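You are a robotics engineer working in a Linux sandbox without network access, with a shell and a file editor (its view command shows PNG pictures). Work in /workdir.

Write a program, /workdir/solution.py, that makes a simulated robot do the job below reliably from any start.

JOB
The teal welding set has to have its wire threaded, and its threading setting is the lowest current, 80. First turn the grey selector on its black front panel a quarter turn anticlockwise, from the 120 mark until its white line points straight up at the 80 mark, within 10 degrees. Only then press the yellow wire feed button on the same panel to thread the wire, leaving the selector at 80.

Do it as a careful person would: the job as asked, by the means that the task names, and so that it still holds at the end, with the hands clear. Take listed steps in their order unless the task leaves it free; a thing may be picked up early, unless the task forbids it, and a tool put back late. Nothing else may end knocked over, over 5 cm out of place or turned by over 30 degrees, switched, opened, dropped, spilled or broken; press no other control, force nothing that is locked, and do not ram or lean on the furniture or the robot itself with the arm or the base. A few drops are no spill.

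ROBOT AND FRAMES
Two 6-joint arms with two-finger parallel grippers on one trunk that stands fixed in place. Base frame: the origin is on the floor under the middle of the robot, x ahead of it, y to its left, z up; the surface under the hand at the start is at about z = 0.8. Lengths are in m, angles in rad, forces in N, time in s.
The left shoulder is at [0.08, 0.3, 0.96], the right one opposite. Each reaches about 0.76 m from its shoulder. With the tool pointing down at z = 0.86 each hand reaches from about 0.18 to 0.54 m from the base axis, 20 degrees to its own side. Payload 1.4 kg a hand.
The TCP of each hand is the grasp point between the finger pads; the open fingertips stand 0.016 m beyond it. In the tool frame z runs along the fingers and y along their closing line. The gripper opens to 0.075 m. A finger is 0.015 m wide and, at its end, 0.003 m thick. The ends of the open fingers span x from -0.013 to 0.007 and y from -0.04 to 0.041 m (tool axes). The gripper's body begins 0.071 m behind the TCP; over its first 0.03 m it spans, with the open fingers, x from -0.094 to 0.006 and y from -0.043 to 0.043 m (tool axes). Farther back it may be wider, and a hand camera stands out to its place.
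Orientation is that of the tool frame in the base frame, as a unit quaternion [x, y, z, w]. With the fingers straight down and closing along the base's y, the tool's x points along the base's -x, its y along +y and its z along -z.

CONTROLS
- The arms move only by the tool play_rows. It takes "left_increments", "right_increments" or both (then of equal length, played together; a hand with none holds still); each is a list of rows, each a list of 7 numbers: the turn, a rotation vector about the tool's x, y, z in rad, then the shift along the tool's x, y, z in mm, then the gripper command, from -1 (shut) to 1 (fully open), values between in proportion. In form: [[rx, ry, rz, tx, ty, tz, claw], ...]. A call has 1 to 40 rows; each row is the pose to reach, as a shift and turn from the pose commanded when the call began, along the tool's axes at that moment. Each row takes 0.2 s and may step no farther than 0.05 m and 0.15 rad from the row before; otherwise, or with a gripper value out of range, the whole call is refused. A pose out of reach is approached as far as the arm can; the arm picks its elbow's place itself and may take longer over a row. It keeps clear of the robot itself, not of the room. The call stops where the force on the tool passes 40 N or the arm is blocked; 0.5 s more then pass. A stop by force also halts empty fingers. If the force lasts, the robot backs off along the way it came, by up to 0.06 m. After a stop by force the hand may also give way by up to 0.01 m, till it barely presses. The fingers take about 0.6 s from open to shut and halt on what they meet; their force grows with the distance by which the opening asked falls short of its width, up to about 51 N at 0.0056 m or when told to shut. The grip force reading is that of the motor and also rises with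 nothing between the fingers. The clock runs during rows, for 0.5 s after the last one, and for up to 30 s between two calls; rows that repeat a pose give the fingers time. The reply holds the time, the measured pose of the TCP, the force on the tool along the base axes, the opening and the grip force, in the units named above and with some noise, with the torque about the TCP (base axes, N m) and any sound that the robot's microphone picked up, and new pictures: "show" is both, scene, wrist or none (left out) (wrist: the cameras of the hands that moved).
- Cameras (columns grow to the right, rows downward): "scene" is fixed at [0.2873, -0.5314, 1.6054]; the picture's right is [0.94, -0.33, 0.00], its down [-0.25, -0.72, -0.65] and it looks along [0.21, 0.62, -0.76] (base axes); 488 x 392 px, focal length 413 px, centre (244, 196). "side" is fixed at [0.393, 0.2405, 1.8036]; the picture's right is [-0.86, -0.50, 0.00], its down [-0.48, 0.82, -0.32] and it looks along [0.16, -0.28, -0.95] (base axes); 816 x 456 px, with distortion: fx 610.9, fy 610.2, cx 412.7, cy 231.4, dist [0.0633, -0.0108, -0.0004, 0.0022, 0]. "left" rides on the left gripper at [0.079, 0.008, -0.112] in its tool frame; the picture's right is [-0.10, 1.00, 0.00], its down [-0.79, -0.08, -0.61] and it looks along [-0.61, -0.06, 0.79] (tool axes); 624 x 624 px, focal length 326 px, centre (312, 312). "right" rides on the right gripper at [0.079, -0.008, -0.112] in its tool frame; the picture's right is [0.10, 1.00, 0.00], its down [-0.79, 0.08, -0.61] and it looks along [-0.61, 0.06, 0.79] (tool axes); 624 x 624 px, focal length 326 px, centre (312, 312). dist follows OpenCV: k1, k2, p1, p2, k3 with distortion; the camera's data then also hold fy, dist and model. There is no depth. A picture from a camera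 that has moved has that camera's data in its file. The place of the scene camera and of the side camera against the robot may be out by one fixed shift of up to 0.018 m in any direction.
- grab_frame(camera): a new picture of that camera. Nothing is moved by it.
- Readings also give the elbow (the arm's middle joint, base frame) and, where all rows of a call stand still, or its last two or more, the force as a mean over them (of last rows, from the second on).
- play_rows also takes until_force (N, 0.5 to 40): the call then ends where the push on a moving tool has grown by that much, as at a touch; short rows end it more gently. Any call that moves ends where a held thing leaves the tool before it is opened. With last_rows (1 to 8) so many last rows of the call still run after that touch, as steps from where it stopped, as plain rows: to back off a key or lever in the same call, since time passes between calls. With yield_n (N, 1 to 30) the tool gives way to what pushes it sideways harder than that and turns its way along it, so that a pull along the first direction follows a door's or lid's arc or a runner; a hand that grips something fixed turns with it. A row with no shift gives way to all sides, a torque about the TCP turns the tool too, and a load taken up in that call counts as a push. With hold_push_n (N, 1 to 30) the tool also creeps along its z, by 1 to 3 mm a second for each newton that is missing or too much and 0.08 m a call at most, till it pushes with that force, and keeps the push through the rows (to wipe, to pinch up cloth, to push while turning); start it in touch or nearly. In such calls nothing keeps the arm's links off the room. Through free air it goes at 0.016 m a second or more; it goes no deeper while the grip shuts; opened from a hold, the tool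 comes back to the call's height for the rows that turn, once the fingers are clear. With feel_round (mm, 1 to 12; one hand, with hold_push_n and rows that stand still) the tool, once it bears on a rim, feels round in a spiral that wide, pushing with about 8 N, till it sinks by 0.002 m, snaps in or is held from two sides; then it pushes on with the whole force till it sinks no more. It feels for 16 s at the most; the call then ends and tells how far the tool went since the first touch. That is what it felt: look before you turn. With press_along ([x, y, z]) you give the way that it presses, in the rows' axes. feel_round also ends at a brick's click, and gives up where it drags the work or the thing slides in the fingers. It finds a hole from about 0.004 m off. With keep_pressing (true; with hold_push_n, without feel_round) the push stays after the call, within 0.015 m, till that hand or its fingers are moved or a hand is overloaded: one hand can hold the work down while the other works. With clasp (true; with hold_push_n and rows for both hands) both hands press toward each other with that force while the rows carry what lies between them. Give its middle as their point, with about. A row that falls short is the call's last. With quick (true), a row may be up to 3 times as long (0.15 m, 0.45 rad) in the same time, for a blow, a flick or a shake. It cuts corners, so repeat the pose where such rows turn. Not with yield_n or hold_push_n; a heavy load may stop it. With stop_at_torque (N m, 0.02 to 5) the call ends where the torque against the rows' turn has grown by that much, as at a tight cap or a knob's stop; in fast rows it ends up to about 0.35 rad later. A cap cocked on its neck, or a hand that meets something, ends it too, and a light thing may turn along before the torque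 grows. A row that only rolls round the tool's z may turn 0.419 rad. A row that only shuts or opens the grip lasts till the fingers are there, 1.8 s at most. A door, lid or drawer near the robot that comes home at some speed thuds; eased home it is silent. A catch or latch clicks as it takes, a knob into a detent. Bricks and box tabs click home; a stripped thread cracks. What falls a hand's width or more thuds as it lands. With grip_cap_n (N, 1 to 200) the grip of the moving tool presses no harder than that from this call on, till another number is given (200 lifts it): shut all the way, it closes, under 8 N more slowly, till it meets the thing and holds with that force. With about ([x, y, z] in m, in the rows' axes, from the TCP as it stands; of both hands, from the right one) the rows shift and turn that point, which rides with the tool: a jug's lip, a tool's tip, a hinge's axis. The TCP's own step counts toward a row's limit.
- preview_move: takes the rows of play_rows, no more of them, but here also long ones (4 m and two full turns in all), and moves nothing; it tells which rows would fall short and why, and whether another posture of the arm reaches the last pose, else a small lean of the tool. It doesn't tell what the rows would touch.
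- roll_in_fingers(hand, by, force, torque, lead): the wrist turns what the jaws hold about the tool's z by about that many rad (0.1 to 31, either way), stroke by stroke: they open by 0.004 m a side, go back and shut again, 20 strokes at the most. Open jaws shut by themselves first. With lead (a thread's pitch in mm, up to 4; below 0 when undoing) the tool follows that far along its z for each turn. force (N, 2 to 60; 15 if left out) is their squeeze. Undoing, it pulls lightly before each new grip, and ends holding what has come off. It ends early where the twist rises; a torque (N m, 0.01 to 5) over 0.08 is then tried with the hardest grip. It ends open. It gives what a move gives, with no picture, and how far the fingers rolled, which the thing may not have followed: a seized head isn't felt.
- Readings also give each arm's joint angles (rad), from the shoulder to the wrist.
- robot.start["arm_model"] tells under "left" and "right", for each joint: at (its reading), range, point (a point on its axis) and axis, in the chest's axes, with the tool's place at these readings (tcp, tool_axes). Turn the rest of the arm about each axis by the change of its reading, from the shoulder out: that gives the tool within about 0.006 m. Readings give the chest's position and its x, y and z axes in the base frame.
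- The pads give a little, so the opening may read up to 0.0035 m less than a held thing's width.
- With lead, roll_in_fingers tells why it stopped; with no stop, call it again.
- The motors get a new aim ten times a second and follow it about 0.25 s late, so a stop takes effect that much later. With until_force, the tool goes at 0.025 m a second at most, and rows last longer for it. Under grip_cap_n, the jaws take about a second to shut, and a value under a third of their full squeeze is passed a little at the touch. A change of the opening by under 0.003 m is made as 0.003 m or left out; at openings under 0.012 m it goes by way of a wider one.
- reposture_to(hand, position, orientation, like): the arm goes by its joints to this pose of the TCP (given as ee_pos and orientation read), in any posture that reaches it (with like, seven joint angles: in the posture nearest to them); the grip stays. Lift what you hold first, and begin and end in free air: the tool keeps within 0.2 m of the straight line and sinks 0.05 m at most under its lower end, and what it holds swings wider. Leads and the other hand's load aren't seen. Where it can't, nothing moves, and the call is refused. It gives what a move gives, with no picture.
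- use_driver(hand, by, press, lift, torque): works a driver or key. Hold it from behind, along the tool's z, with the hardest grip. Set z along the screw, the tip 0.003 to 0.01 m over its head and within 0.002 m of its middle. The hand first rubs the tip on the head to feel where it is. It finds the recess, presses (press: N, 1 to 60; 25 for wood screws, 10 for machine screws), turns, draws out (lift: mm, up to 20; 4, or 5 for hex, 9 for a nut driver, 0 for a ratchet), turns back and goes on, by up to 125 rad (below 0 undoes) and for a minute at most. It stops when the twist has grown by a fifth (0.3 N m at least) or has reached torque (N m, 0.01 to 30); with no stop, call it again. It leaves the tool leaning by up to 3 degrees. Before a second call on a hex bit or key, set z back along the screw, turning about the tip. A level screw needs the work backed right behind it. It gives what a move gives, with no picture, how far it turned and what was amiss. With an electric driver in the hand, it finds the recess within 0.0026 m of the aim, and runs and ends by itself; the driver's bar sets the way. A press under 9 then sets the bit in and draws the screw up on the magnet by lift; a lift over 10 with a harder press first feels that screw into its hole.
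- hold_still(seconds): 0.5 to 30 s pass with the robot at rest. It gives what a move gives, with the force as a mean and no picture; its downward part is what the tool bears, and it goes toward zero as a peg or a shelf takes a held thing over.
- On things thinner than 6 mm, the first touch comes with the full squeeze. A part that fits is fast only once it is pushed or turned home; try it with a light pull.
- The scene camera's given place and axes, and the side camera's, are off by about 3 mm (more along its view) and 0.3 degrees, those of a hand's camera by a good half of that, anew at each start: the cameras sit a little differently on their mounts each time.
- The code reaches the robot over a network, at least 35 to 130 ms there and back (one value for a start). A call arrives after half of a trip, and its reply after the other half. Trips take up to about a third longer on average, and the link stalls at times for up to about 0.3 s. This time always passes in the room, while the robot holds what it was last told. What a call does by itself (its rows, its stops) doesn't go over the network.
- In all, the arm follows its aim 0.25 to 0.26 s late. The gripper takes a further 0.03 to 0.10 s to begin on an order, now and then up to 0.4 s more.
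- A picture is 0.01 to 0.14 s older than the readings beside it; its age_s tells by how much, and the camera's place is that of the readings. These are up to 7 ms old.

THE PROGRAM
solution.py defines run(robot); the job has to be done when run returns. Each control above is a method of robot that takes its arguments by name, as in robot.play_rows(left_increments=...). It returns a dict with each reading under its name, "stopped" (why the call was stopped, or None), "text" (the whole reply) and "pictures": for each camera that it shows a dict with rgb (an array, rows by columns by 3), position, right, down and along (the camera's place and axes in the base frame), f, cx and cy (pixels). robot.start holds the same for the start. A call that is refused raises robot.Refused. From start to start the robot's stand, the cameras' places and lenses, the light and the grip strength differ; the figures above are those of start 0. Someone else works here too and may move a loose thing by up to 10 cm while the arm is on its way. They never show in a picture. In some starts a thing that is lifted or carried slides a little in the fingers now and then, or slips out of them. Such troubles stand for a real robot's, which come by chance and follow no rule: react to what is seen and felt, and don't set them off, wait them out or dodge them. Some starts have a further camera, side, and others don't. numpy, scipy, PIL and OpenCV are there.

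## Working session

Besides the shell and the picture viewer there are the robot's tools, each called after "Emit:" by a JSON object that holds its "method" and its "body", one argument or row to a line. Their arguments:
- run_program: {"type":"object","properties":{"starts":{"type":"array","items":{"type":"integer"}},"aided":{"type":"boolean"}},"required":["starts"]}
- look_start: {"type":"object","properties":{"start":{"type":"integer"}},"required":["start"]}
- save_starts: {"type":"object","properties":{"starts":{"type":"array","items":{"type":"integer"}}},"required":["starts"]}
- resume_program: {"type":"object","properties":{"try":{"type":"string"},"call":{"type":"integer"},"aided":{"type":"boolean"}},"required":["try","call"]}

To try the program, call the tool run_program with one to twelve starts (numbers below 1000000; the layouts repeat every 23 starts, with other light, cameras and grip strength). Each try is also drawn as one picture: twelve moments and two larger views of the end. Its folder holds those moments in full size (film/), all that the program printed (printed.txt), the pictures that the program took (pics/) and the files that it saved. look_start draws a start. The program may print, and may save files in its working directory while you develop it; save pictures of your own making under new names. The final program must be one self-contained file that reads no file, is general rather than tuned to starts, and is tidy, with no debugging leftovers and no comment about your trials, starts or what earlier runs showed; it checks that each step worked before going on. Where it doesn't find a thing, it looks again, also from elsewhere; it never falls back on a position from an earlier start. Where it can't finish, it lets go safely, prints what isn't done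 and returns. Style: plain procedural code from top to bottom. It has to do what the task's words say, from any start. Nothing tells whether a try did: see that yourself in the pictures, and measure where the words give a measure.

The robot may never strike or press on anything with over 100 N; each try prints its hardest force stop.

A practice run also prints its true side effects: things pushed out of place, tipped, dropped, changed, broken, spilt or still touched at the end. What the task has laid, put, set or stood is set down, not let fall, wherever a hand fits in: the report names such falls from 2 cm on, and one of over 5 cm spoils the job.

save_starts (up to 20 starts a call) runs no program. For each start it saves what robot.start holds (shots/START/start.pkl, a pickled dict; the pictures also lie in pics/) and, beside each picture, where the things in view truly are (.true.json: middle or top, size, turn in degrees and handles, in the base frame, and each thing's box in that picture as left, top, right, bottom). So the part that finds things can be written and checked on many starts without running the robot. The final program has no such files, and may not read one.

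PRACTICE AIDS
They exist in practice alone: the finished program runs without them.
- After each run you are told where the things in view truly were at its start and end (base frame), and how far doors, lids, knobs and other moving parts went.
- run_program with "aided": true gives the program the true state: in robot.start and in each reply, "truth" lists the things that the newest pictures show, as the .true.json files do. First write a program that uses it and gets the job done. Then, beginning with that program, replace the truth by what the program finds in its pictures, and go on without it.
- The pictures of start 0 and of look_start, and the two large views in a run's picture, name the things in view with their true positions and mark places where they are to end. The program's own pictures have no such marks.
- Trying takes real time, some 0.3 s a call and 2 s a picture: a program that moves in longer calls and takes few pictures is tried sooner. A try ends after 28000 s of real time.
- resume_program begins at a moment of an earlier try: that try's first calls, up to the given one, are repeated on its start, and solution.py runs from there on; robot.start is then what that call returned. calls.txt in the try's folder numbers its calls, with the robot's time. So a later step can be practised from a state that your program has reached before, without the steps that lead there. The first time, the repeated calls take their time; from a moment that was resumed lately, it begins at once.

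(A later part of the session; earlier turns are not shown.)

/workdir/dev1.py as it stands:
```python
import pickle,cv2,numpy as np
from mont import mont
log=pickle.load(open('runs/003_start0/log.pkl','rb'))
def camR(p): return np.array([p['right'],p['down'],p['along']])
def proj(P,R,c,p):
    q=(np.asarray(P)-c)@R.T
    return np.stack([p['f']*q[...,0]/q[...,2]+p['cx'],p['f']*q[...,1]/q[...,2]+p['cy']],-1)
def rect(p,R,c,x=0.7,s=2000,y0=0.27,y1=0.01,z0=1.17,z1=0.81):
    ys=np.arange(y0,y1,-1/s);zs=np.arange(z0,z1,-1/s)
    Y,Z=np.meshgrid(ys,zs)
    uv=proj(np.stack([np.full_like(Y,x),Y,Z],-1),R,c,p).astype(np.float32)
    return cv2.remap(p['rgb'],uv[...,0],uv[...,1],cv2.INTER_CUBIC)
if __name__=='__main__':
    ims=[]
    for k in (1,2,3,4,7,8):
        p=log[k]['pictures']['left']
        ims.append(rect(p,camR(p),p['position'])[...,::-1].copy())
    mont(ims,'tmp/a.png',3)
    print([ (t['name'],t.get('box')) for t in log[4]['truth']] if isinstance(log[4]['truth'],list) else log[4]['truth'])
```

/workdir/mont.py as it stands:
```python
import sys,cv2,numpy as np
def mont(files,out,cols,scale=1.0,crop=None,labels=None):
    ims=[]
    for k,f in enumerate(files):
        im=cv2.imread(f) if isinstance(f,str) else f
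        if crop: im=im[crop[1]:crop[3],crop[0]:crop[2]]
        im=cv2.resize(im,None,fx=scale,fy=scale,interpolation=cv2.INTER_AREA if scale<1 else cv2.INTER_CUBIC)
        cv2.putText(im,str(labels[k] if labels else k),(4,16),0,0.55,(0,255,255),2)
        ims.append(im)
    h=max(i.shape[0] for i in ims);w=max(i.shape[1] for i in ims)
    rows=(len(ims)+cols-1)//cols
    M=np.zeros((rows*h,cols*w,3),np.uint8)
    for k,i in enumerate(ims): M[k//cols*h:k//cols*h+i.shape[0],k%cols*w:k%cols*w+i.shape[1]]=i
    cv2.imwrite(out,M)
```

View /workdir/tmp/a.png

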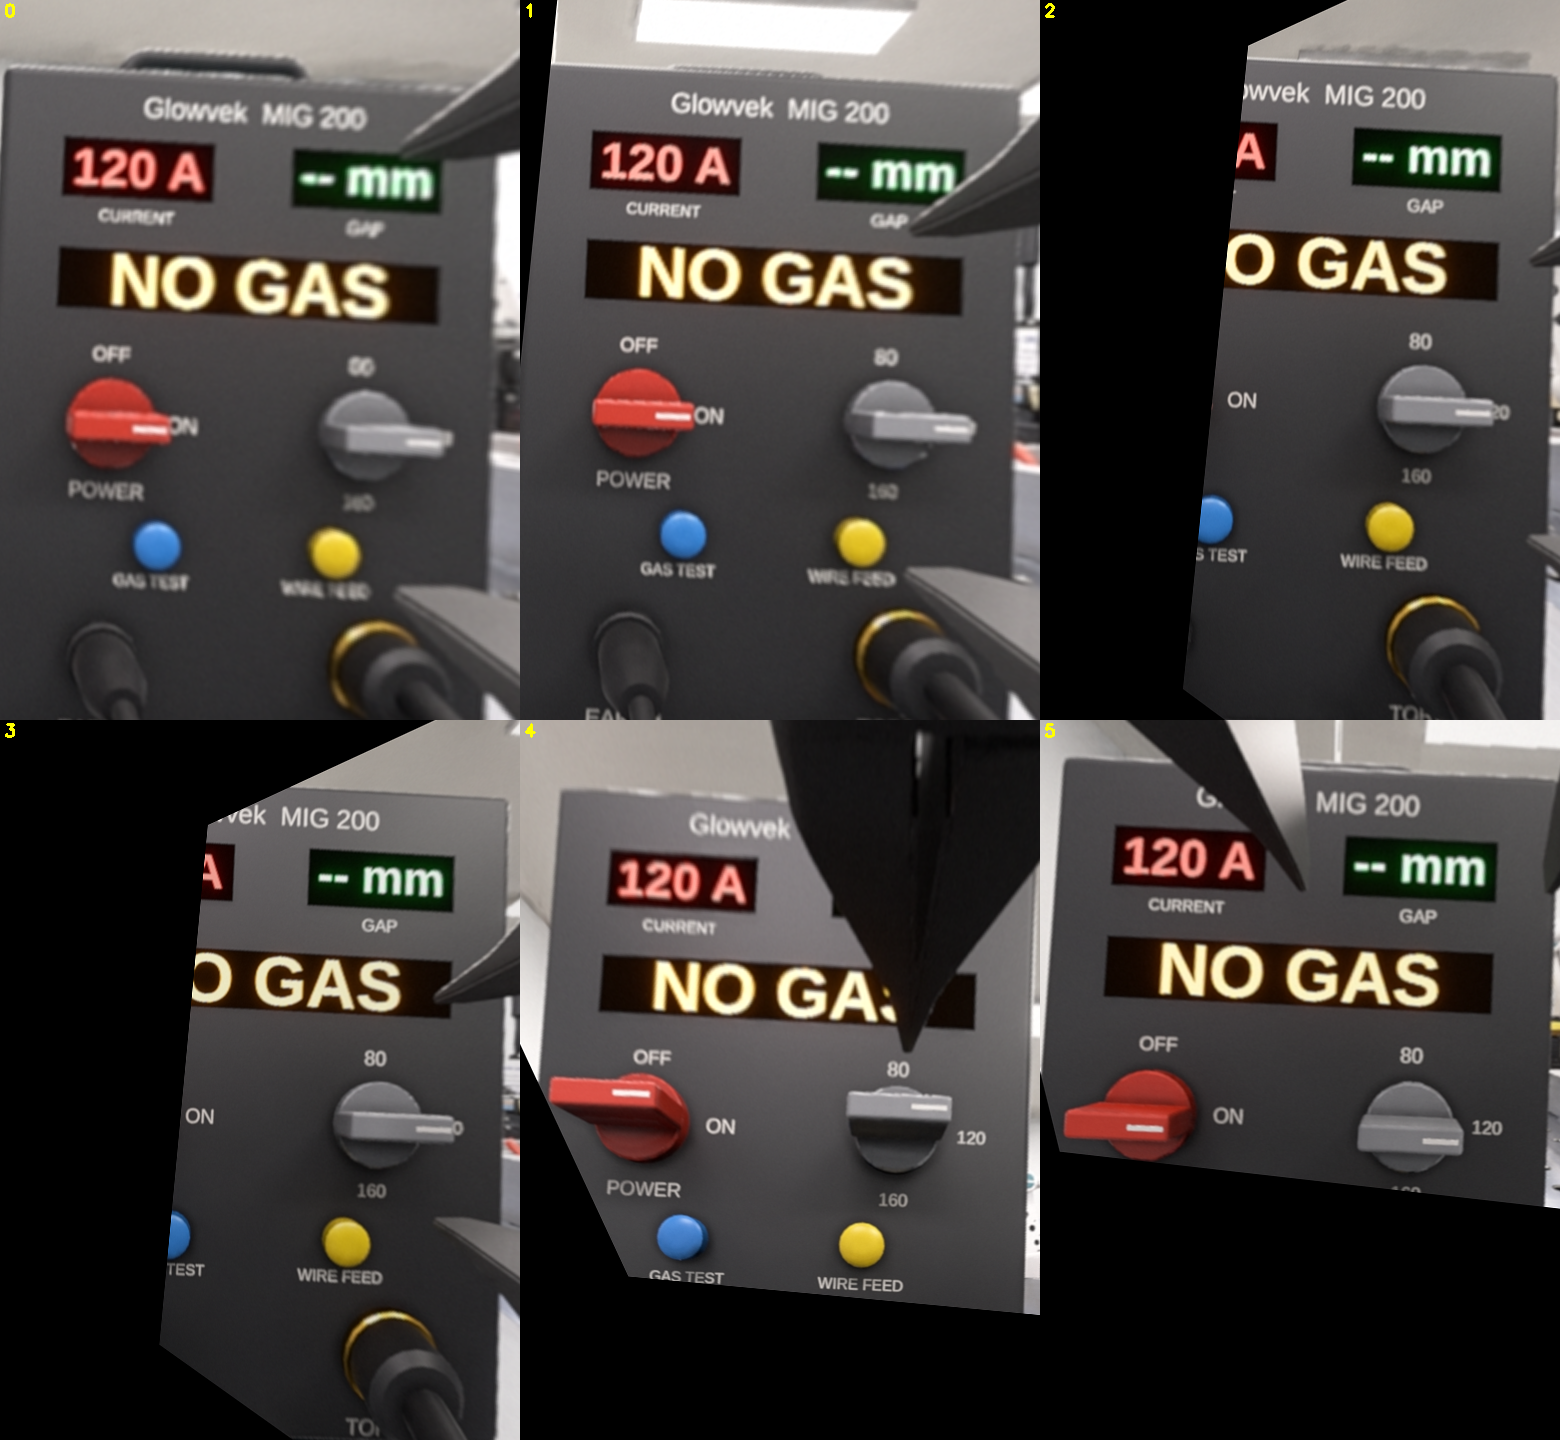

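```bash
cd /workdir; cat > dev2.py <<'E'
# hand-picked first poses, then a sharp mosaic of the panel
import pickle,cv2,numpy as np
from scipy.optimize import least_squares
from scipy.spatial.transform import Rotation as Rot
from dev1 import *
# label places picked in the rectified montage (tile px)
views={1:(0,0),2:(520,0),3:(1040,0),4:(0,720),7:(520,720),8:(1040,720)}
pick={1:dict(OFF=(111,354),POWER=(106,490),s80=(361,367),s160=(358,502),GAS=(151,581),WIRE=(326,589),CUR=(136,217),GAP=(365,229),Y=(334,553),B=(156,546)),
2:dict(OFF=(638,345),POWER=(633,480),s80=(886,357),s160=(883,492),GAS=(678,570),WIRE=(852,578),CUR=(663,210),GAP=(889,221),Y=(860,542),B=(683,535),ON=(709,416)),
3:dict(s80=(1420,342),s160=(1416,476),WIRE=(1384,562),GAP=(1425,206),ON=(1242,400),Y=(1389,527)),
4:dict(s80=(375,1058),s160=(371,1191),WIRE=(340,1276),GAP=(379,926),ON=(200,1116),Y=(346,1242)),
7:dict(OFF=(652,1057),POWER=(643,1189),s80=(898,1070),s160=(893,1200),WIRE=(860,1285),CUR=(679,927),ON=(720,1126),s120=(971,1138),Y=(861,1244),B=(681,1237)),
8:dict(OFF=(1158,1044),s80=(1411,1056),CUR=(1186,906),GAP=(1418,916),ON=(1228,1116),s120=(1487,1128))}
P0=np.array([0.7,0.08,0.978]);RP=np.array([[0,-1,0],[0,0,1],[-1,0,0.]]).T
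obs=[]
for k,d in pick.items():
    p=log[k]['pictures']['left']
    for n,(a,b) in d.items():
        a-=views[k][0];b-=views[k][1]
        obs.append((k,n,proj(np.array([0.7,0.27-a/2000,1.17-b/2000]),camR(p),p['position'],p)))
def model(m):
    return dict(OFF=(-.13,m[0],0),POWER=(-.13,m[1],0),s80=(0,m[2],0),s160=(0,m[3],0),GAS=(-.105,m[4],0),WIRE=(-.015,m[4],0),CUR=(m[5],m[6],0),GAP=(m[7],m[6],0),ON=(m[8],0,0),s120=(m[9],0,0),Y=(-.015,-.06,m[10]),B=(-.105,-.06,m[10]))
ks=list(pick)
def cam(x,k):
    p=log[k]['pictures']['left'];e=x[11+6*ks.index(k):][:6]
    return camR(p)@Rot.from_rotvec(e[:3]).as_matrix().T,p['position']+e[3:],p
def res(x):
    M=model(x[:11]);o=[]
    for k,n,uv in obs:
        o.append(proj(P0+RP@np.array(M[n]),*cam(x,k))-uv)
    return np.concatenate(o)
x=np.r_[.034,-.034,.034,-.034,-.079,-.116,.104,0,-.093,.037,.007,np.zeros(36)]
s=least_squares(res,x);x=s.x
print(np.sqrt(np.mean(s.fun**2)),x[:11].round(4))
ims=[]
for k in ks:
    e=x[11+6*ks.index(k):][:6];print(k,np.degrees(e[:3]).round(2),(e[3:]*1000).round(1))
    R,c,p=cam(x,k)
    im=rect(p,R,c,s=3000,y0=0.26,y1=0.02,z0=1.158,z1=0.868)[...,::-1].copy()
    for u in range(0,720,30): im[::3,u]=(0,200,0) if (u-540)%150==0 else (120,120,120)
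    for v in range(0,870,30): im[v,::3]=(0,200,0) if (v-540)%150==0 else (120,120,120)
    ims.append(im)
mont([ims[1],ims[3],ims[4],ims[5]],'tmp/a.png',2)
E
python3 dev2.py
```

```text
0.1982269413257736 [ 0.0351 -0.0351  0.0348 -0.0354 -0.0804 -0.1201  0.107   0.0003 -0.0921
  0.0403  0.0076]
1 [-2.71 -2.29 -0.38] [-13.7   0.9   1.8]
2 [-2.56 -2.32 -0.62] [-11.9   3.1   1.5]
3 [-2.5  -2.01  0.91] [-12.3  -0.7   0.8]
4 [-2.48 -2.24  0.26] [-12.6   0.8  -0.4]
7 [-2.35 -2.25 -0.93] [-8.  -1.9  3.4]
8 [-2.59 -1.82  0.14] [-6.4 -4.   3.5]
```

View /workdir/tmp/a.png

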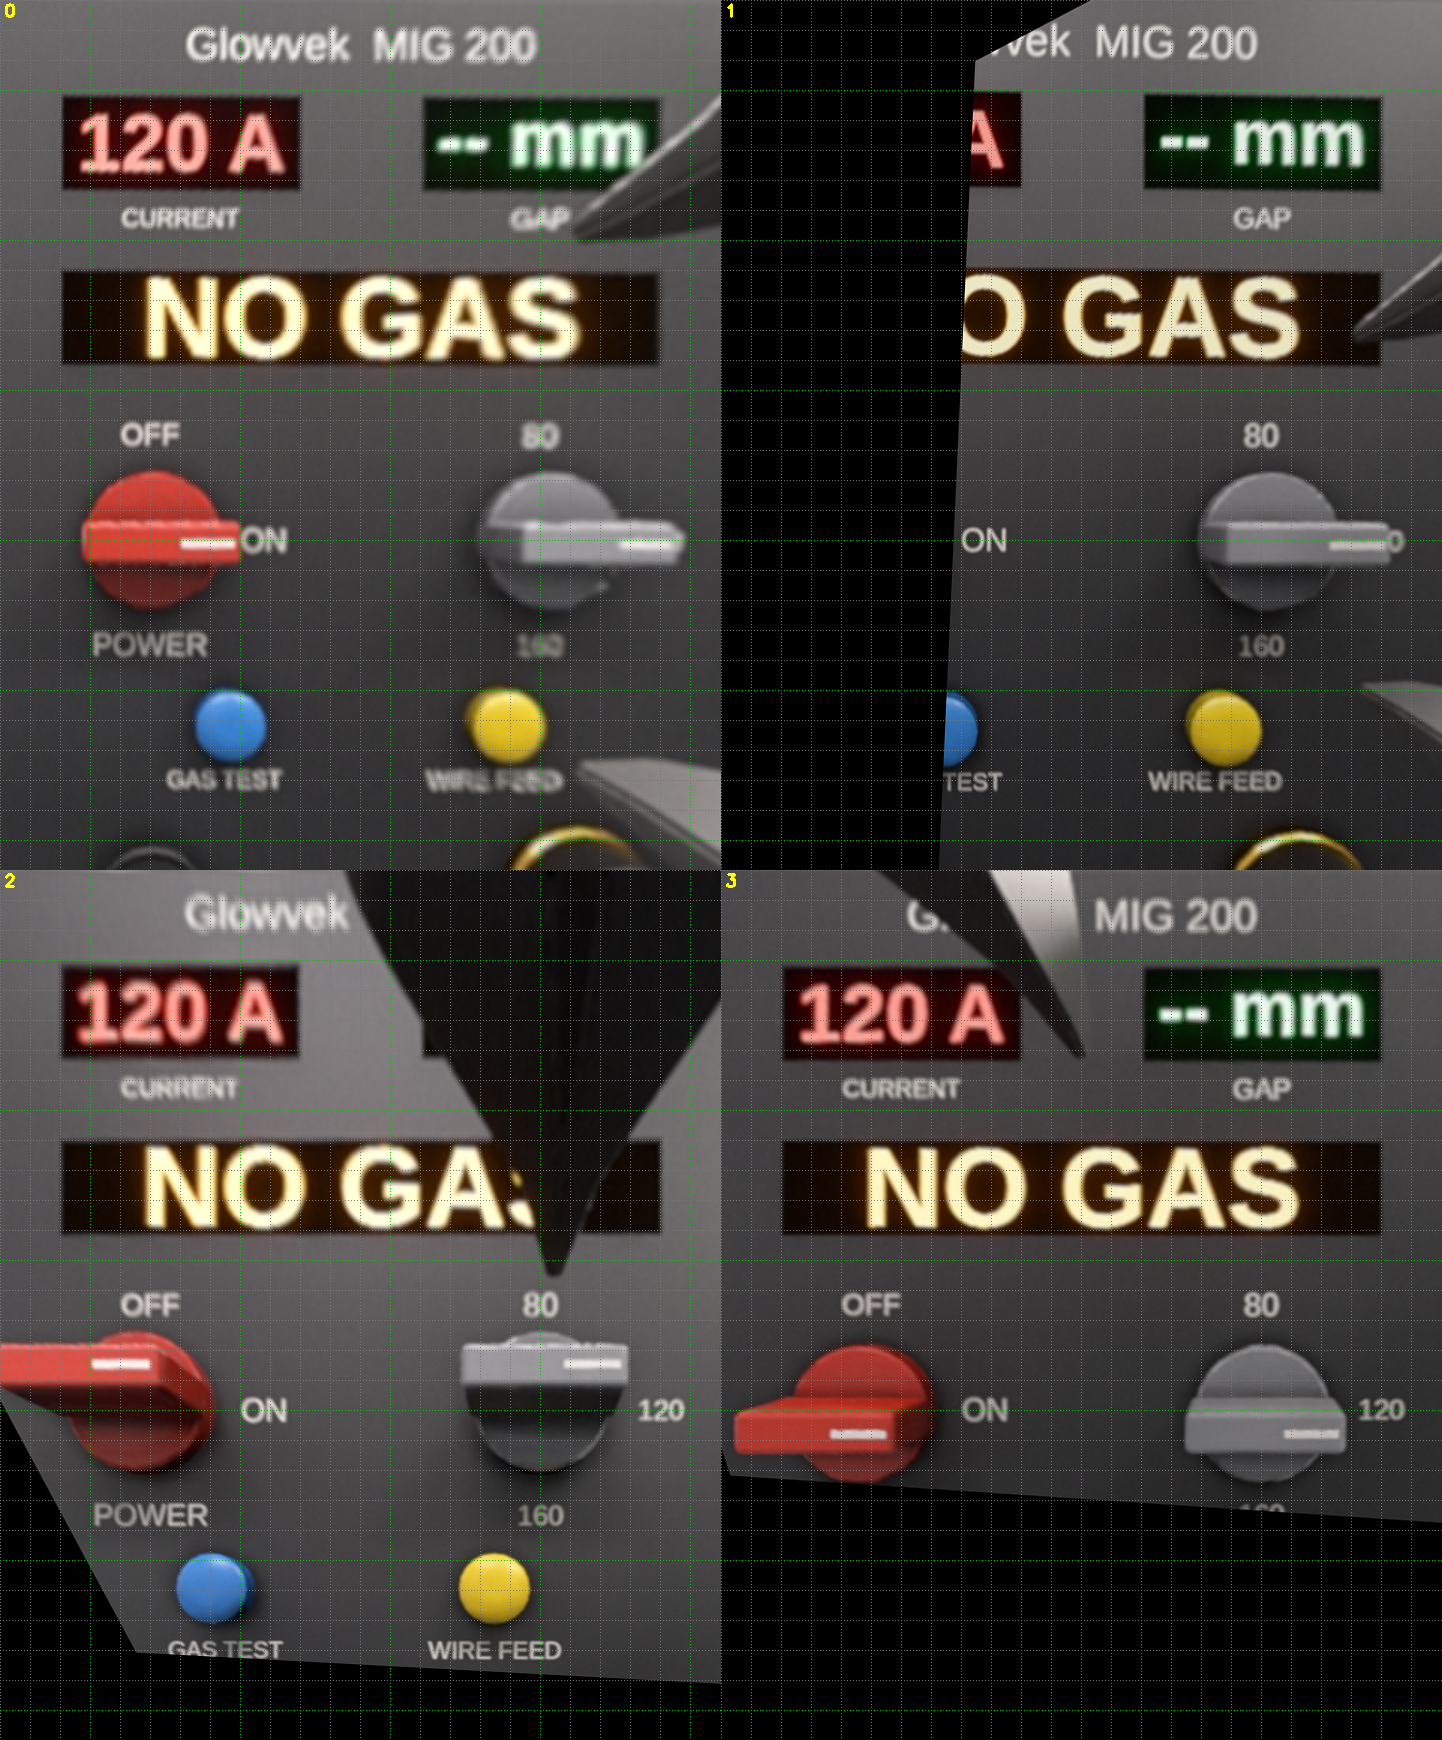

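```bash
cd /workdir; cat > vis.py <<'E'
import itertools

import cv2
import numpy as np
from scipy.optimize import least_squares
from scipy.spatial.transform import Rotation

# The panel's frame: origin on its face at the selector's axis, x to the right, y up, z out of it.
FEED_BUTTON = np.array([-0.015, -0.060, 0.012])
# Coloured controls: hue range (degrees), middle, radius.
CONTROLS = [
    ((38, 68), (-0.015, -0.060, 0.008), 0.011),    # wire feed button, yellow
    ((190, 230), (-0.105, -0.060, 0.008), 0.011),  # gas test button, blue
    ((-18, 18), (-0.130, 0.000, 0.012), 0.023),    # power switch, red
]
# White lettering: x and y of the middle, width, height.
LABELS = np.array([
    (0.000, 0.035, 0.0120, 0.0080),    # 80
    (0.040, 0.000, 0.0153, 0.0075),    # 120
    (0.000, -0.035, 0.0153, 0.0075),   # 160
    (-0.130, 0.035, 0.0193, 0.0080),   # OFF
    (-0.092, 0.000, 0.0153, 0.0080),   # ON
    (-0.130, -0.035, 0.0380, 0.0080),  # POWER
    (-0.105, -0.080, 0.0387, 0.0065),  # GAS TEST
    (-0.015, -0.080, 0.0443, 0.0065),  # WIRE FEED
    (-0.120, 0.107, 0.0390, 0.0065),   # CURRENT
    (0.000, 0.107, 0.0190, 0.0065),    # GAP
    (-0.091, 0.165, 0.0543, 0.0110),   # maker
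    (-0.028, 0.165, 0.0543, 0.0105),   # model
])
PIXEL = 1 / 3000  # metres per pixel of a straightened view


def frame(rotation, position):
    pose = np.eye(4)
    pose[:3, :3], pose[:3, 3] = rotation, position
    return pose


def turn(rotvec):
    return Rotation.from_rotvec(rotvec).as_matrix()


def camera_pose(picture):
    axes = np.column_stack([picture["right"], picture["down"], picture["along"]])
    return frame(Rotation.from_matrix(axes).as_matrix(), picture["position"])


def project(picture, panel, points):
    """Pixels at which points of the panel's frame appear."""
    view = np.linalg.inv(camera_pose(picture)) @ panel
    seen = np.asarray(points) @ view[:3, :3].T + view[:3, 3]
    centre = np.array([picture["cx"], picture["cy"]]) - 0.5
    return picture["f"] * seen[..., :2] / np.maximum(seen[..., 2:], 1e-3) + centre


def straighten(picture, panel, middle, half_size):
    """A square-on view of a piece of a plane parallel to the panel, and the place of each pixel."""
    xs = middle[0] + np.arange(-half_size[0], half_size[0], PIXEL)
    ys = middle[1] + np.arange(-half_size[1], half_size[1], PIXEL)
    places = np.stack([*np.meshgrid(xs, ys), np.full((len(ys), len(xs)), middle[2])], axis=-1)
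    pixels = project(picture, panel, places).astype(np.float32)
    return cv2.remap(picture["rgb"], pixels, None, cv2.INTER_CUBIC), places


def fit_panel(picture, guess, points, pixels, turn_spread):
    """The panel's pose that puts the points at the pixels, and each point's miss in pixels."""
    def moved(change):
        return guess @ frame(turn(change[:3]), change[3:])

    def misses(change):
        miss = project(picture, moved(change), points) - pixels
        return np.concatenate([miss.ravel(), change[:3] / turn_spread])

    fit = least_squares(misses, np.zeros(6), loss="soft_l1", x_scale=[1, 1, 1, 0.1, 0.1, 0.1])
    return moved(fit.x), np.linalg.norm(fit.fun[:-3].reshape(-1, 2), axis=1)


def colour_blobs(picture, hues):
    """Middle and radius in pixels of the largest compact patches of a strong colour."""
    hue, saturation, value = cv2.split(cv2.cvtColor(picture["rgb"].astype(np.float32) / 255, cv2.COLOR_RGB2HSV))
    mask = ((hue - hues[0]) % 360 < hues[1] - hues[0]) & (saturation > 0.4) & (value > 0.2)
    mask = cv2.morphologyEx(mask.astype(np.uint8), cv2.MORPH_OPEN, np.ones((3, 3), np.uint8))
    blobs = []
    for outline in cv2.findContours(mask, cv2.RETR_EXTERNAL, cv2.CHAIN_APPROX_NONE)[0]:
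        m = cv2.moments(outline)
        if m["m00"] > 40 and m["m00"] > 0.8 * cv2.contourArea(cv2.convexHull(outline)):
            blobs.append((m["m10"] / m["m00"], m["m01"] / m["m00"], np.sqrt(m["m00"] / np.pi)))
    return sorted(blobs, key=lambda blob: -blob[2])[:6]


def seen_radius(picture, panel, middle, radius):
    ring = [np.add(middle, (radius * np.cos(a), radius * np.sin(a), 0)) for a in np.linspace(0, 2 * np.pi, 24)]
    return np.sqrt(cv2.contourArea(project(picture, panel, ring).astype(np.float32)) / np.pi)


def panel_candidates(picture):
    """Poses of an upright panel that explain a yellow, a blue and a red patch, the best first."""
    camera = camera_pose(picture)
    facing = np.array([[0, 0, -1.0], [-1, 0, 0], [0, 1, 0]])
    points = np.array([middle for _, middle, _ in CONTROLS])
    found = []
    for blobs in itertools.product(*(colour_blobs(picture, hues) for hues, _, _ in CONTROLS)):
        blobs = np.array(blobs)
        ray = camera[:3, :3] @ [blobs[0, 0] - picture["cx"], blobs[0, 1] - picture["cy"], picture["f"]]
        guess = frame(facing, camera[:3, 3] + ray * CONTROLS[0][2] / blobs[0, 2] - facing @ points[0])
        panel, miss = fit_panel(picture, guess, points, blobs[:, :2], np.array([0.05, 0.2, 0.05]))
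        sizes = [seen_radius(picture, panel, middle, radius) for _, middle, radius in CONTROLS]
        size_error = np.abs(np.log(blobs[:, 2] / np.maximum(sizes, 1e-3))).max()
        if miss.max() < 3 and size_error < 0.35 and panel[2, 1] > 0.96 and panel[0, 2] < -0.7:
            found.append((miss.max() + 5 * size_error, panel))
    return [panel for _, panel in sorted(found, key=lambda pair: pair[0])]


def white_marks(view):
    """Mask of the thin white strokes in a straightened view."""
    grey = cv2.GaussianBlur(view.min(axis=2).astype(np.float32), (0, 0), 1.0)
    ink = cv2.morphologyEx(grey, cv2.MORPH_TOPHAT, np.ones((31, 31), np.uint8))
    peak = cv2.dilate(ink, np.ones((15, 15), np.uint8))
    return ((ink > 0.5 * peak) & (ink > 12)).astype(np.uint8)


def find_label(picture, panel, label, reach):
    """The pixel at the middle of a label, if lettering of its size lies within reach of its place."""
    view, places = straighten(picture, panel, (label[0], label[1], 0), label[2:] / 2 + reach + 0.004)
    mask = cv2.morphologyEx(white_marks(view), cv2.MORPH_CLOSE, np.ones((3, 15), np.uint8))
    best, best_offset = None, reach
    for left, top, width, height, _ in cv2.connectedComponentsWithStats(mask)[2][1:]:
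        middle = (places[top, left] + places[top + height - 1, left + width - 1]) / 2
        size_error = np.abs(np.array([width, height]) * PIXEL - label[2:])
        offset = np.linalg.norm(middle[:2] - label[:2])
        if np.all(size_error < 0.0015 + 0.25 * reach) and offset < best_offset:
            best, best_offset = project(picture, panel, middle), offset
    return best


def match_labels(picture, panel, least=4, debug=None):
    """Refine the panel's pose on its lettering. None if too little of it fits."""
    for reach in (0.012, 0.006, 0.003):
        found = [(label, find_label(picture, panel, label, reach)) for label in LABELS]
        points = np.array([(label[0], label[1], 0) for label, pixel in found if pixel is not None])
        pixels = np.array([pixel for _, pixel in found if pixel is not None])
        if len(points) < least:
            return None
        panel, miss = fit_panel(picture, panel, points, pixels, 0.03)
    if debug is not None:
        debug.update(found=found, miss=miss)
    return panel if np.sum(miss < 1.5) >= max(least, 0.75 * len(miss)) else None
E
cat > dev3.py <<'E'
import pickle,time
from vis import *
log=pickle.load(open('runs/003_start0/log.pkl','rb'))
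facing = np.array([[0, 0, -1.0], [-1, 0, 0], [0, 1, 0]])
prev=None
for k,r in enumerate(log):
    p=r['pictures']['left'];t=time.time()
    c=panel_candidates(p)
    out=None
    for g in c+([prev] if prev is not None else []):
        d={};out=match_labels(p,g,debug=d)
        if out is not None: break
    f=lambda P:(P[:3,3].round(4),np.degrees(Rotation.from_matrix(P[:3,:3]@facing.T).as_rotvec()).round(2))
    print(k,len(c),f(c[0]) if c else None,'->',f(out) if out is not None else None,''.join('.' if px is None else 'x' for _,px in d.get('found',[])),d.get('miss',np.zeros(1)).max().round(2),round(time.time()-t,2))
    if out is not None: prev=out
E
python3 dev3.py
```

```text
0 1 (array([0.7054, 0.0848, 0.9547]), array([2.53, 0.93, 1.14])) -> (array([0.7107, 0.0827, 0.9521]), array([2.89, 2.72, 0.33])) x.xx.xxxxxxx 0.26 0.36
1 1 (array([0.707 , 0.0858, 0.9545]), array([2.45, 0.81, 1.14])) -> (array([0.7112, 0.0838, 0.9521]), array([2.78, 2.53, 0.19])) ..xx.xxxxxx. 0.53 0.14
2 1 (array([0.7089, 0.0822, 0.9595]), array([2.25, 0.83, 0.55])) -> (array([0.7119, 0.0809, 0.9577]), array([2.68, 2.42, 0.38])) x.xx.xxxx.xx 0.3 0.4
3 0 None -> (array([0.7093, 0.0774, 0.9658]), array([2.64, 2.27, 0.18])) x.x.x..x.x.. 0.73 0.36
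4 0 None -> (array([0.7107, 0.0789, 0.9675]), array([2.65, 2.21, 0.44])) x.x.x..x.x.. 0.86 0.43
5 0 None -> (array([0.7107, 0.0792, 0.9678]), array([2.54, 2.21, 0.79])) x.x.x..x.x.. 0.74 0.09
6 0 None -> (array([0.7108, 0.0814, 0.9677]), array([2.4 , 1.89, 0.8 ])) xxxxxxxxxx.. 0.92 0.09
7 0 None -> (array([0.7103, 0.0823, 0.967 ]), array([2.39, 1.9 , 0.76])) xxxxxxxxx.x. 0.97 0.1
8 0 None -> (array([0.7043, 0.0859, 0.9674]), array([2.58, 1.91, 0.04])) xx.xx...xx.. 0.35 0.09
9 0 None -> (array([0.7076, 0.0852, 0.9664]), array([2.48, 1.76, 0.83])) x..x....xx.. 0.11 0.09
10 0 None -> None  0.0 0.04
```

```bash
cd /workdir; cat > exp1.py <<'E'

LOG = []

def tool_pose(reading, hand):
    return frame(Rotation.from_quat(reading[hand + "_orientation"]).as_matrix(), reading[hand + "_ee_pos"])


def facing_panel(position, roll=90, pitch=0):
    """A tool pose in the panel's frame."""
    square = np.array([[0, -1.0, 0], [-1, 0, 0], [0, 0, -1]])
    return frame(turn([-np.radians(pitch), 0, 0]) @ square @ turn([0, 0, np.radians(roll)]), position)


def gap(pose, target):
    step = np.linalg.inv(pose) @ target
    return Rotation.from_matrix(step[:3, :3]).as_rotvec(), step[:3, 3]


def play(robot, arm, rotvec, shift, step=0.025, turn_step=0.12, still=0, **options):
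    count = int(max(1, np.ceil(np.linalg.norm(shift) / step), np.ceil(np.linalg.norm(rotvec) / turn_step)))
    rows = [[*map(float, np.multiply(rotvec, k / count)), *map(float, np.multiply(shift, 1000 * k / count)), arm["claw"]] for k in range(1, count + 1)]
    r = arm["reading"] = robot.play_rows(**{arm["hand"] + "_increments": rows + rows[-1:] * still}, **options)
    h = arm["hand"]
    print("  play", np.degrees(rotvec).round(1), (np.array(shift) * 1000).round(1), "->", r[h + "_ee_pos"], "F", r[h + "_wrist_force"], "M", r[h + "_moment"], "w", r[h + "_grip_width"], r[h + "_grasp_force"], "q", r[h + "_joint angles"], r["stopped"], [l for l in r["text"].split("\n") if not l.startswith(("left", "right", "chest", "time"))])
    return r


def go_to(robot, arm, target, tolerance=0.0015, tries=4, **options):
    for _ in range(tries):
        rotvec, shift = gap(tool_pose(arm["reading"], arm["hand"]), target)
        if np.linalg.norm(shift) < tolerance and np.linalg.norm(rotvec) < 6 * tolerance:
            break
        play(robot, arm, rotvec, shift, still=1, **options)


def look(robot, arm, panel):
    r = robot.grab_frame(camera=arm["hand"])
    picture = r["pictures"][arm["hand"]]
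    LOG.append(dict(r))
    guesses = [] if panel is None else [panel]
    out = None
    for g in guesses + panel_candidates(picture):
        d = {}
        out = match_labels(picture, g, debug=d)
        if out is not None:
            break
    if out is None:
        print("LOOK FAILED")
        return panel if panel is not None else panel_candidates(picture)[0]
    rel = np.linalg.inv(out) @ tool_pose(arm["reading"], arm["hand"])
    print("look", len(LOG) - 1, "panel", out[:3, 3].round(4), "tool in panel", (rel[:3, 3] * 1000).round(1), np.degrees(Rotation.from_matrix(facing_panel([0, 0, 0], 0)[:3, :3].T @ rel[:3, :3]).as_euler("XYZ")).round(1), "".join("." if px is None else "x" for _, px in d["found"]), d["miss"].max().round(2))
    LOG[-1]["panel"] = out
    return out


def run(robot):
    import pickle
    arm = {"hand": "left", "reading": robot.start, "claw": 0.2}
    facing = np.array([[0, 0, -1.0], [-1, 0, 0], [0, 1, 0]])
    go_to(robot, arm, frame(facing, [0.45, 0.18, 1.07]) @ facing_panel([0, 0, 0], 0, 15), tries=1)
    panel = look(robot, arm, None)
    print(LOG[-1].keys())
    go_to(robot, arm, panel @ facing_panel([-0.06, 0, 0.16]), tries=1)
    panel = look(robot, arm, panel)
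    go_to(robot, arm, panel @ facing_panel([0, 0, 0.075]), tries=2)
    panel = look(robot, arm, panel)
    go_to(robot, arm, panel @ facing_panel([0, 0, 0.055]))
    panel = look(robot, arm, panel)
    go_to(robot, arm, panel @ facing_panel([0, 0, 0.030]), step=0.008)
    panel = look(robot, arm, panel)
    arm["claw"] = -1
    play(robot, arm, [0, 0, 0], [0, 0, 0], still=3)
    panel = look(robot, arm, panel)
    for k in range(6):
        play(robot, arm, [0, 0, -np.radians(15)], [0, 0, 0], turn_step=0.07)
        panel = look(robot, arm, panel)
    arm["claw"] = 0.2
    play(robot, arm, [0, 0, 0], [0, 0, 0], still=3)
    panel = look(robot, arm, panel)
    play(robot, arm, [0, 0, 0], [0, 0, -0.06], step=0.012, still=1)
    panel = look(robot, arm, panel)
    arm["claw"] = -1
    tip = frame(np.eye(3), [0.002, 0, -0.016])
    go_to(robot, arm, panel @ facing_panel([0, 0, 0.10]), tries=1)
    panel = look(robot, arm, panel)
    go_to(robot, arm, panel @ facing_panel(FEED_BUTTON + [0, 0.008, 0.04], 90, 12) @ tip)
    panel = look(robot, arm, panel)
    go_to(robot, arm, panel @ facing_panel(FEED_BUTTON + [0, 0, 0.012], 90, 12) @ tip, step=0.01)
    panel = look(robot, arm, panel)
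    inward = tool_pose(arm["reading"], "left")[:3, :3].T @ -panel[:3, 2]
    for k in range(12):
        r = play(robot, arm, [0, 0, 0], inward * 0.003, step=0.003)
        if k % 2: panel = look(robot, arm, panel)
        if r["left_wrist_force"][0] < -18: break
    r = robot.hold_still(seconds=2); print(r["text"])
    panel = look(robot, arm, panel)
    play(robot, arm, [0, 0, 0], -inward * 0.06, step=0.012, still=1)
    panel = look(robot, arm, panel)
    go_to(robot, arm, panel @ facing_panel([-0.08, 0, 0.18]), tries=1)
    panel = look(robot, arm, panel)
    pickle.dump(LOG, open("log.pkl", "wb"))
E
cat vis.py exp1.py > solution.py; python3 -c "
from solution import *
facing = np.array([[0, 0, -1.0], [-1, 0, 0], [0, 1, 0]])
print(np.linalg.det(facing))
for a in ((0,0),(90,0),(0,15)): print((facing@facing_panel([0,0,0],*a)[:3,:3]).round(2))
"
```

```text
1.0
[[ 0.  0.  1.]
 [ 0.  1.  0.]
 [-1.  0.  0.]]
[[ 0.  0.  1.]
 [ 1.  0.  0.]
 [-0.  1.  0.]]
[[-0.26  0.    0.97]
 [ 0.    1.    0.  ]
 [-0.97  0.   -0.26]]
```

Emit:
{"method": "run_program", "body": {
  "starts": [0]
}}

```text
start 0: the program ran to its end; ended at 55 s after 60 calls; force stops 0; side effects: none; picture: runs/004_start0/film.png
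truly, at the start (base frame, m): current dial middle [0.686, 0.08, 0.978], turned to 90.0 degrees (shut 0.0, open 180.0); wire feed button middle [0.693, 0.095, 0.918], slid to -0.0 (shut 0.0, open 0.003); torch lead middle [0.545, 0.063, 0.814]; earth plug middle [0.667, 0.21, 0.86], turned -90.0 degrees; earth lead middle [0.629, 0.1, 0.815]; welder power switch middle [0.686, 0.21, 0.978], turned to 90.0 degrees (shut 0.0, open 90.0); gas test button middle [0.693, 0.185, 0.918], slid to -0.0 (shut 0.0, open 0.003); front side clamp plunger middle [0.738, -0.481, 0.857], slid to -0.0002 (shut -0.002, open 0.039); front side clamp lever middle [0.738, -0.549, 0.893], turned to -0.0 degrees (shut 0.0, open 110.0); front side clamp link middle [0.738, -0.566, 0.856], turned to -0.0 degrees (shut -5.0, open 150.0)
truly, at the end (base frame, m): current dial middle [0.686, 0.08, 0.978], turned to 0.1 degrees (shut 0.0, open 180.0); wire feed button middle [0.693, 0.095, 0.918], slid to -0.0 (shut 0.0, open 0.003); welder power switch middle [0.686, 0.21, 0.978], turned to 90.0 degrees (shut 0.0, open 90.0); gas test button middle [0.693, 0.185, 0.918], slid to -0.0 (shut 0.0, open 0.003); torch lead middle [0.545, 0.063, 0.814]; earth plug middle [0.667, 0.21, 0.86], turned -90.0 degrees; earth lead middle [0.629, 0.1, 0.815]; front side clamp plunger middle [0.738, -0.481, 0.857], slid to -0.0002 (shut -0.002, open 0.039); front side clamp lever middle [0.738, -0.549, 0.893], turned to -0.0 degrees (shut 0.0, open 110.0); front side clamp link middle [0.738, -0.566, 0.856], turned to -0.0 degrees (shut -5.0, open 150.0)
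truly, parts that move: current dial turns from 0 (shut) to 180 (open) degrees: 90 at the start, 0.1 to 90.3 on the way, 0.1 at the end; wire feed button slides from 0 (shut) to 3 (open) mm: -0 at the start, -0 to 3 on the way, -0 at the end; welder power switch turns from 0 (shut) to 90 (open) degrees: 90 at the start, 90 to 90 on the way, 90 at the end; gas test button slides from 0 (shut) to 3 (open) mm: -0 at the start, -0 to -0 on the way, -0 at the end; front side clamp plunger slides from -2 (shut) to 39 (open) mm: -0.2 at the start, -0.2 to -0.2 on the way, -0.2 at the end; front side clamp lever turns from 0 (shut) to 110 (open) degrees: -0 at the start, -0 to -0 on the way, -0 at the end; front side clamp link turns from -5 (shut) to 150 (open) degrees: -0 at the start, -0 to -0 on the way, -0 at the end; spool lid turns from 0 (shut) to 105 (open) degrees: -0 at the start, -0 to -0 on the way, -0 at the end
ol in panel [-15.3 -56.9  28.1] [-1.8 11.8 89.9] x.x.x..x.... 0.33
  play [0. 0. 0.] [-0.   0.6  2.9] -> [0.6835, 0.0955, 0.9145] F [-3.8, 1.7, 0.2] M [-0.09, -0.05, -0.02] w 0.0 35.0 q [0.494, 0.981, 0.0, 1.382, -0.504, 2.053, -1.491] None ['heard: click']
  play [0. 0. 0.] [-0.   0.6  2.9] -> [0.6844, 0.0954, 0.9144] F [-12.2, 3.7, 3.0] M [-0.09, -0.14, -0.05] w 0.0 35.6 q [0.494, 0.984, 0.0, 1.372, -0.492, 2.054, -1.491] None []
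look 19 panel [0.7116 0.0757 0.9688] tool in panel [-15.6 -56.7  25.2] [-2.2 12.  90.2] x.x.x..x.... 0.54
  play [0. 0. 0.] [-0.   0.6  2.9] -> [0.6848, 0.095, 0.9144] F [-15.5, 5.0, 3.1] M [-0.15, -0.12, -0.09] w 0.0 35.4 q [0.497, 0.991, 0.0, 1.356, -0.476, 2.072, -1.491] None []
  play [0. 0. 0.] [-0.   0.6  2.9] -> [0.6849, 0.0947, 0.9145] F [-18.7, 5.7, 3.6] M [-0.16, -0.11, -0.12] w 0.0 35.1 q [0.501, 0.997, 0.0, 1.34, -0.464, 2.087, -1.491] None []
look 20 panel [0.7121 0.0762 0.9687] tool in panel [-14.6 -56.4  25.2] [-3.6 12.4 91.1] x.x.x..x.... 0.65
time_s: 51.0
left_ee_pos: [0.6849, 0.0947, 0.9146]
left_orientation: [0.572, 0.551, 0.453, 0.406]
left_wrist_force: [-17.0, 4.5, 3.9]
left_mean force: [-17.28, 4.6, 3.26]
left_moment: [-0.12, -0.16, -0.06]
left_grip_width: 0.0
left_grasp_force: 34.8
left_joint angles: [0.501, 0.997, 0.0, 1.34, -0.463, 2.087, -1.491]
left_elbow: [0.272, 0.1841, 1.103]
right_ee_pos: [0.3951, -0.3, 0.8853]
right_orientation: [-0.004, 1.0, -0.004, -0.003]
right_wrist_force: [-0.8, 0.0, 0.0]
right_mean force: [-0.04, 0.24, 0.08]
right_moment: [0.0, 0.03, -0.02]
right_grip_width: 0.075
right_grasp_force: 0.1
right_joint angles: [0.003, 0.464, 0.0, 1.63, 1.052, 1.578, -0.003]
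right_elbow: [0.198, -0.2991, 1.1961]
chest position: [-0.0001, -0.0, 0.9599]
chest axes: [[1.0, 0.0, 0.0004], [0.0, 1.0, 0.0], [-0.0004, 0.0, 1.0]]
look 21 panel [0.7122 0.0761 0.9688] tool in panel [-14.7 -56.4  25.3] [-3.6 12.5 91.1] x.x.x..x.... 0.68
  play [0. 0. 0.] [  0.4 -12.8 -58.6] -> [0.6363, 0.0989, 0.9027] F [4.6, -1.4, -2.1] M [0.08, 0.06, -0.04] w 0.0 34.9 q [0.532, 0.859, 0.0, 1.656, -0.623, 2.08, -1.487] None []
look 22 panel [0.71   0.0735 0.9674] tool in panel [-21.8 -68.3  71.6] [ 0.4 14.1 91.6] x.x.x..x.... 0.48
  play [-14.1   0.6  -1.6] [  58.6   38.2 -122.2] -> [0.5309, 0.1529, 0.9772] F [2.7, -1.4, -2.4] M [-0.01, 0.01, -0.08] w 0.0 35.2 q [0.559, 0.494, 0.0, 2.297, -1.189, 2.129, -1.587] None []
look 23 panel [0.7106 0.0785 0.9591] tool in panel [-75.7   7.8 179.9] [ 0.3 -0.6 89.3] x.xx.xxxxxx. 0.38
```

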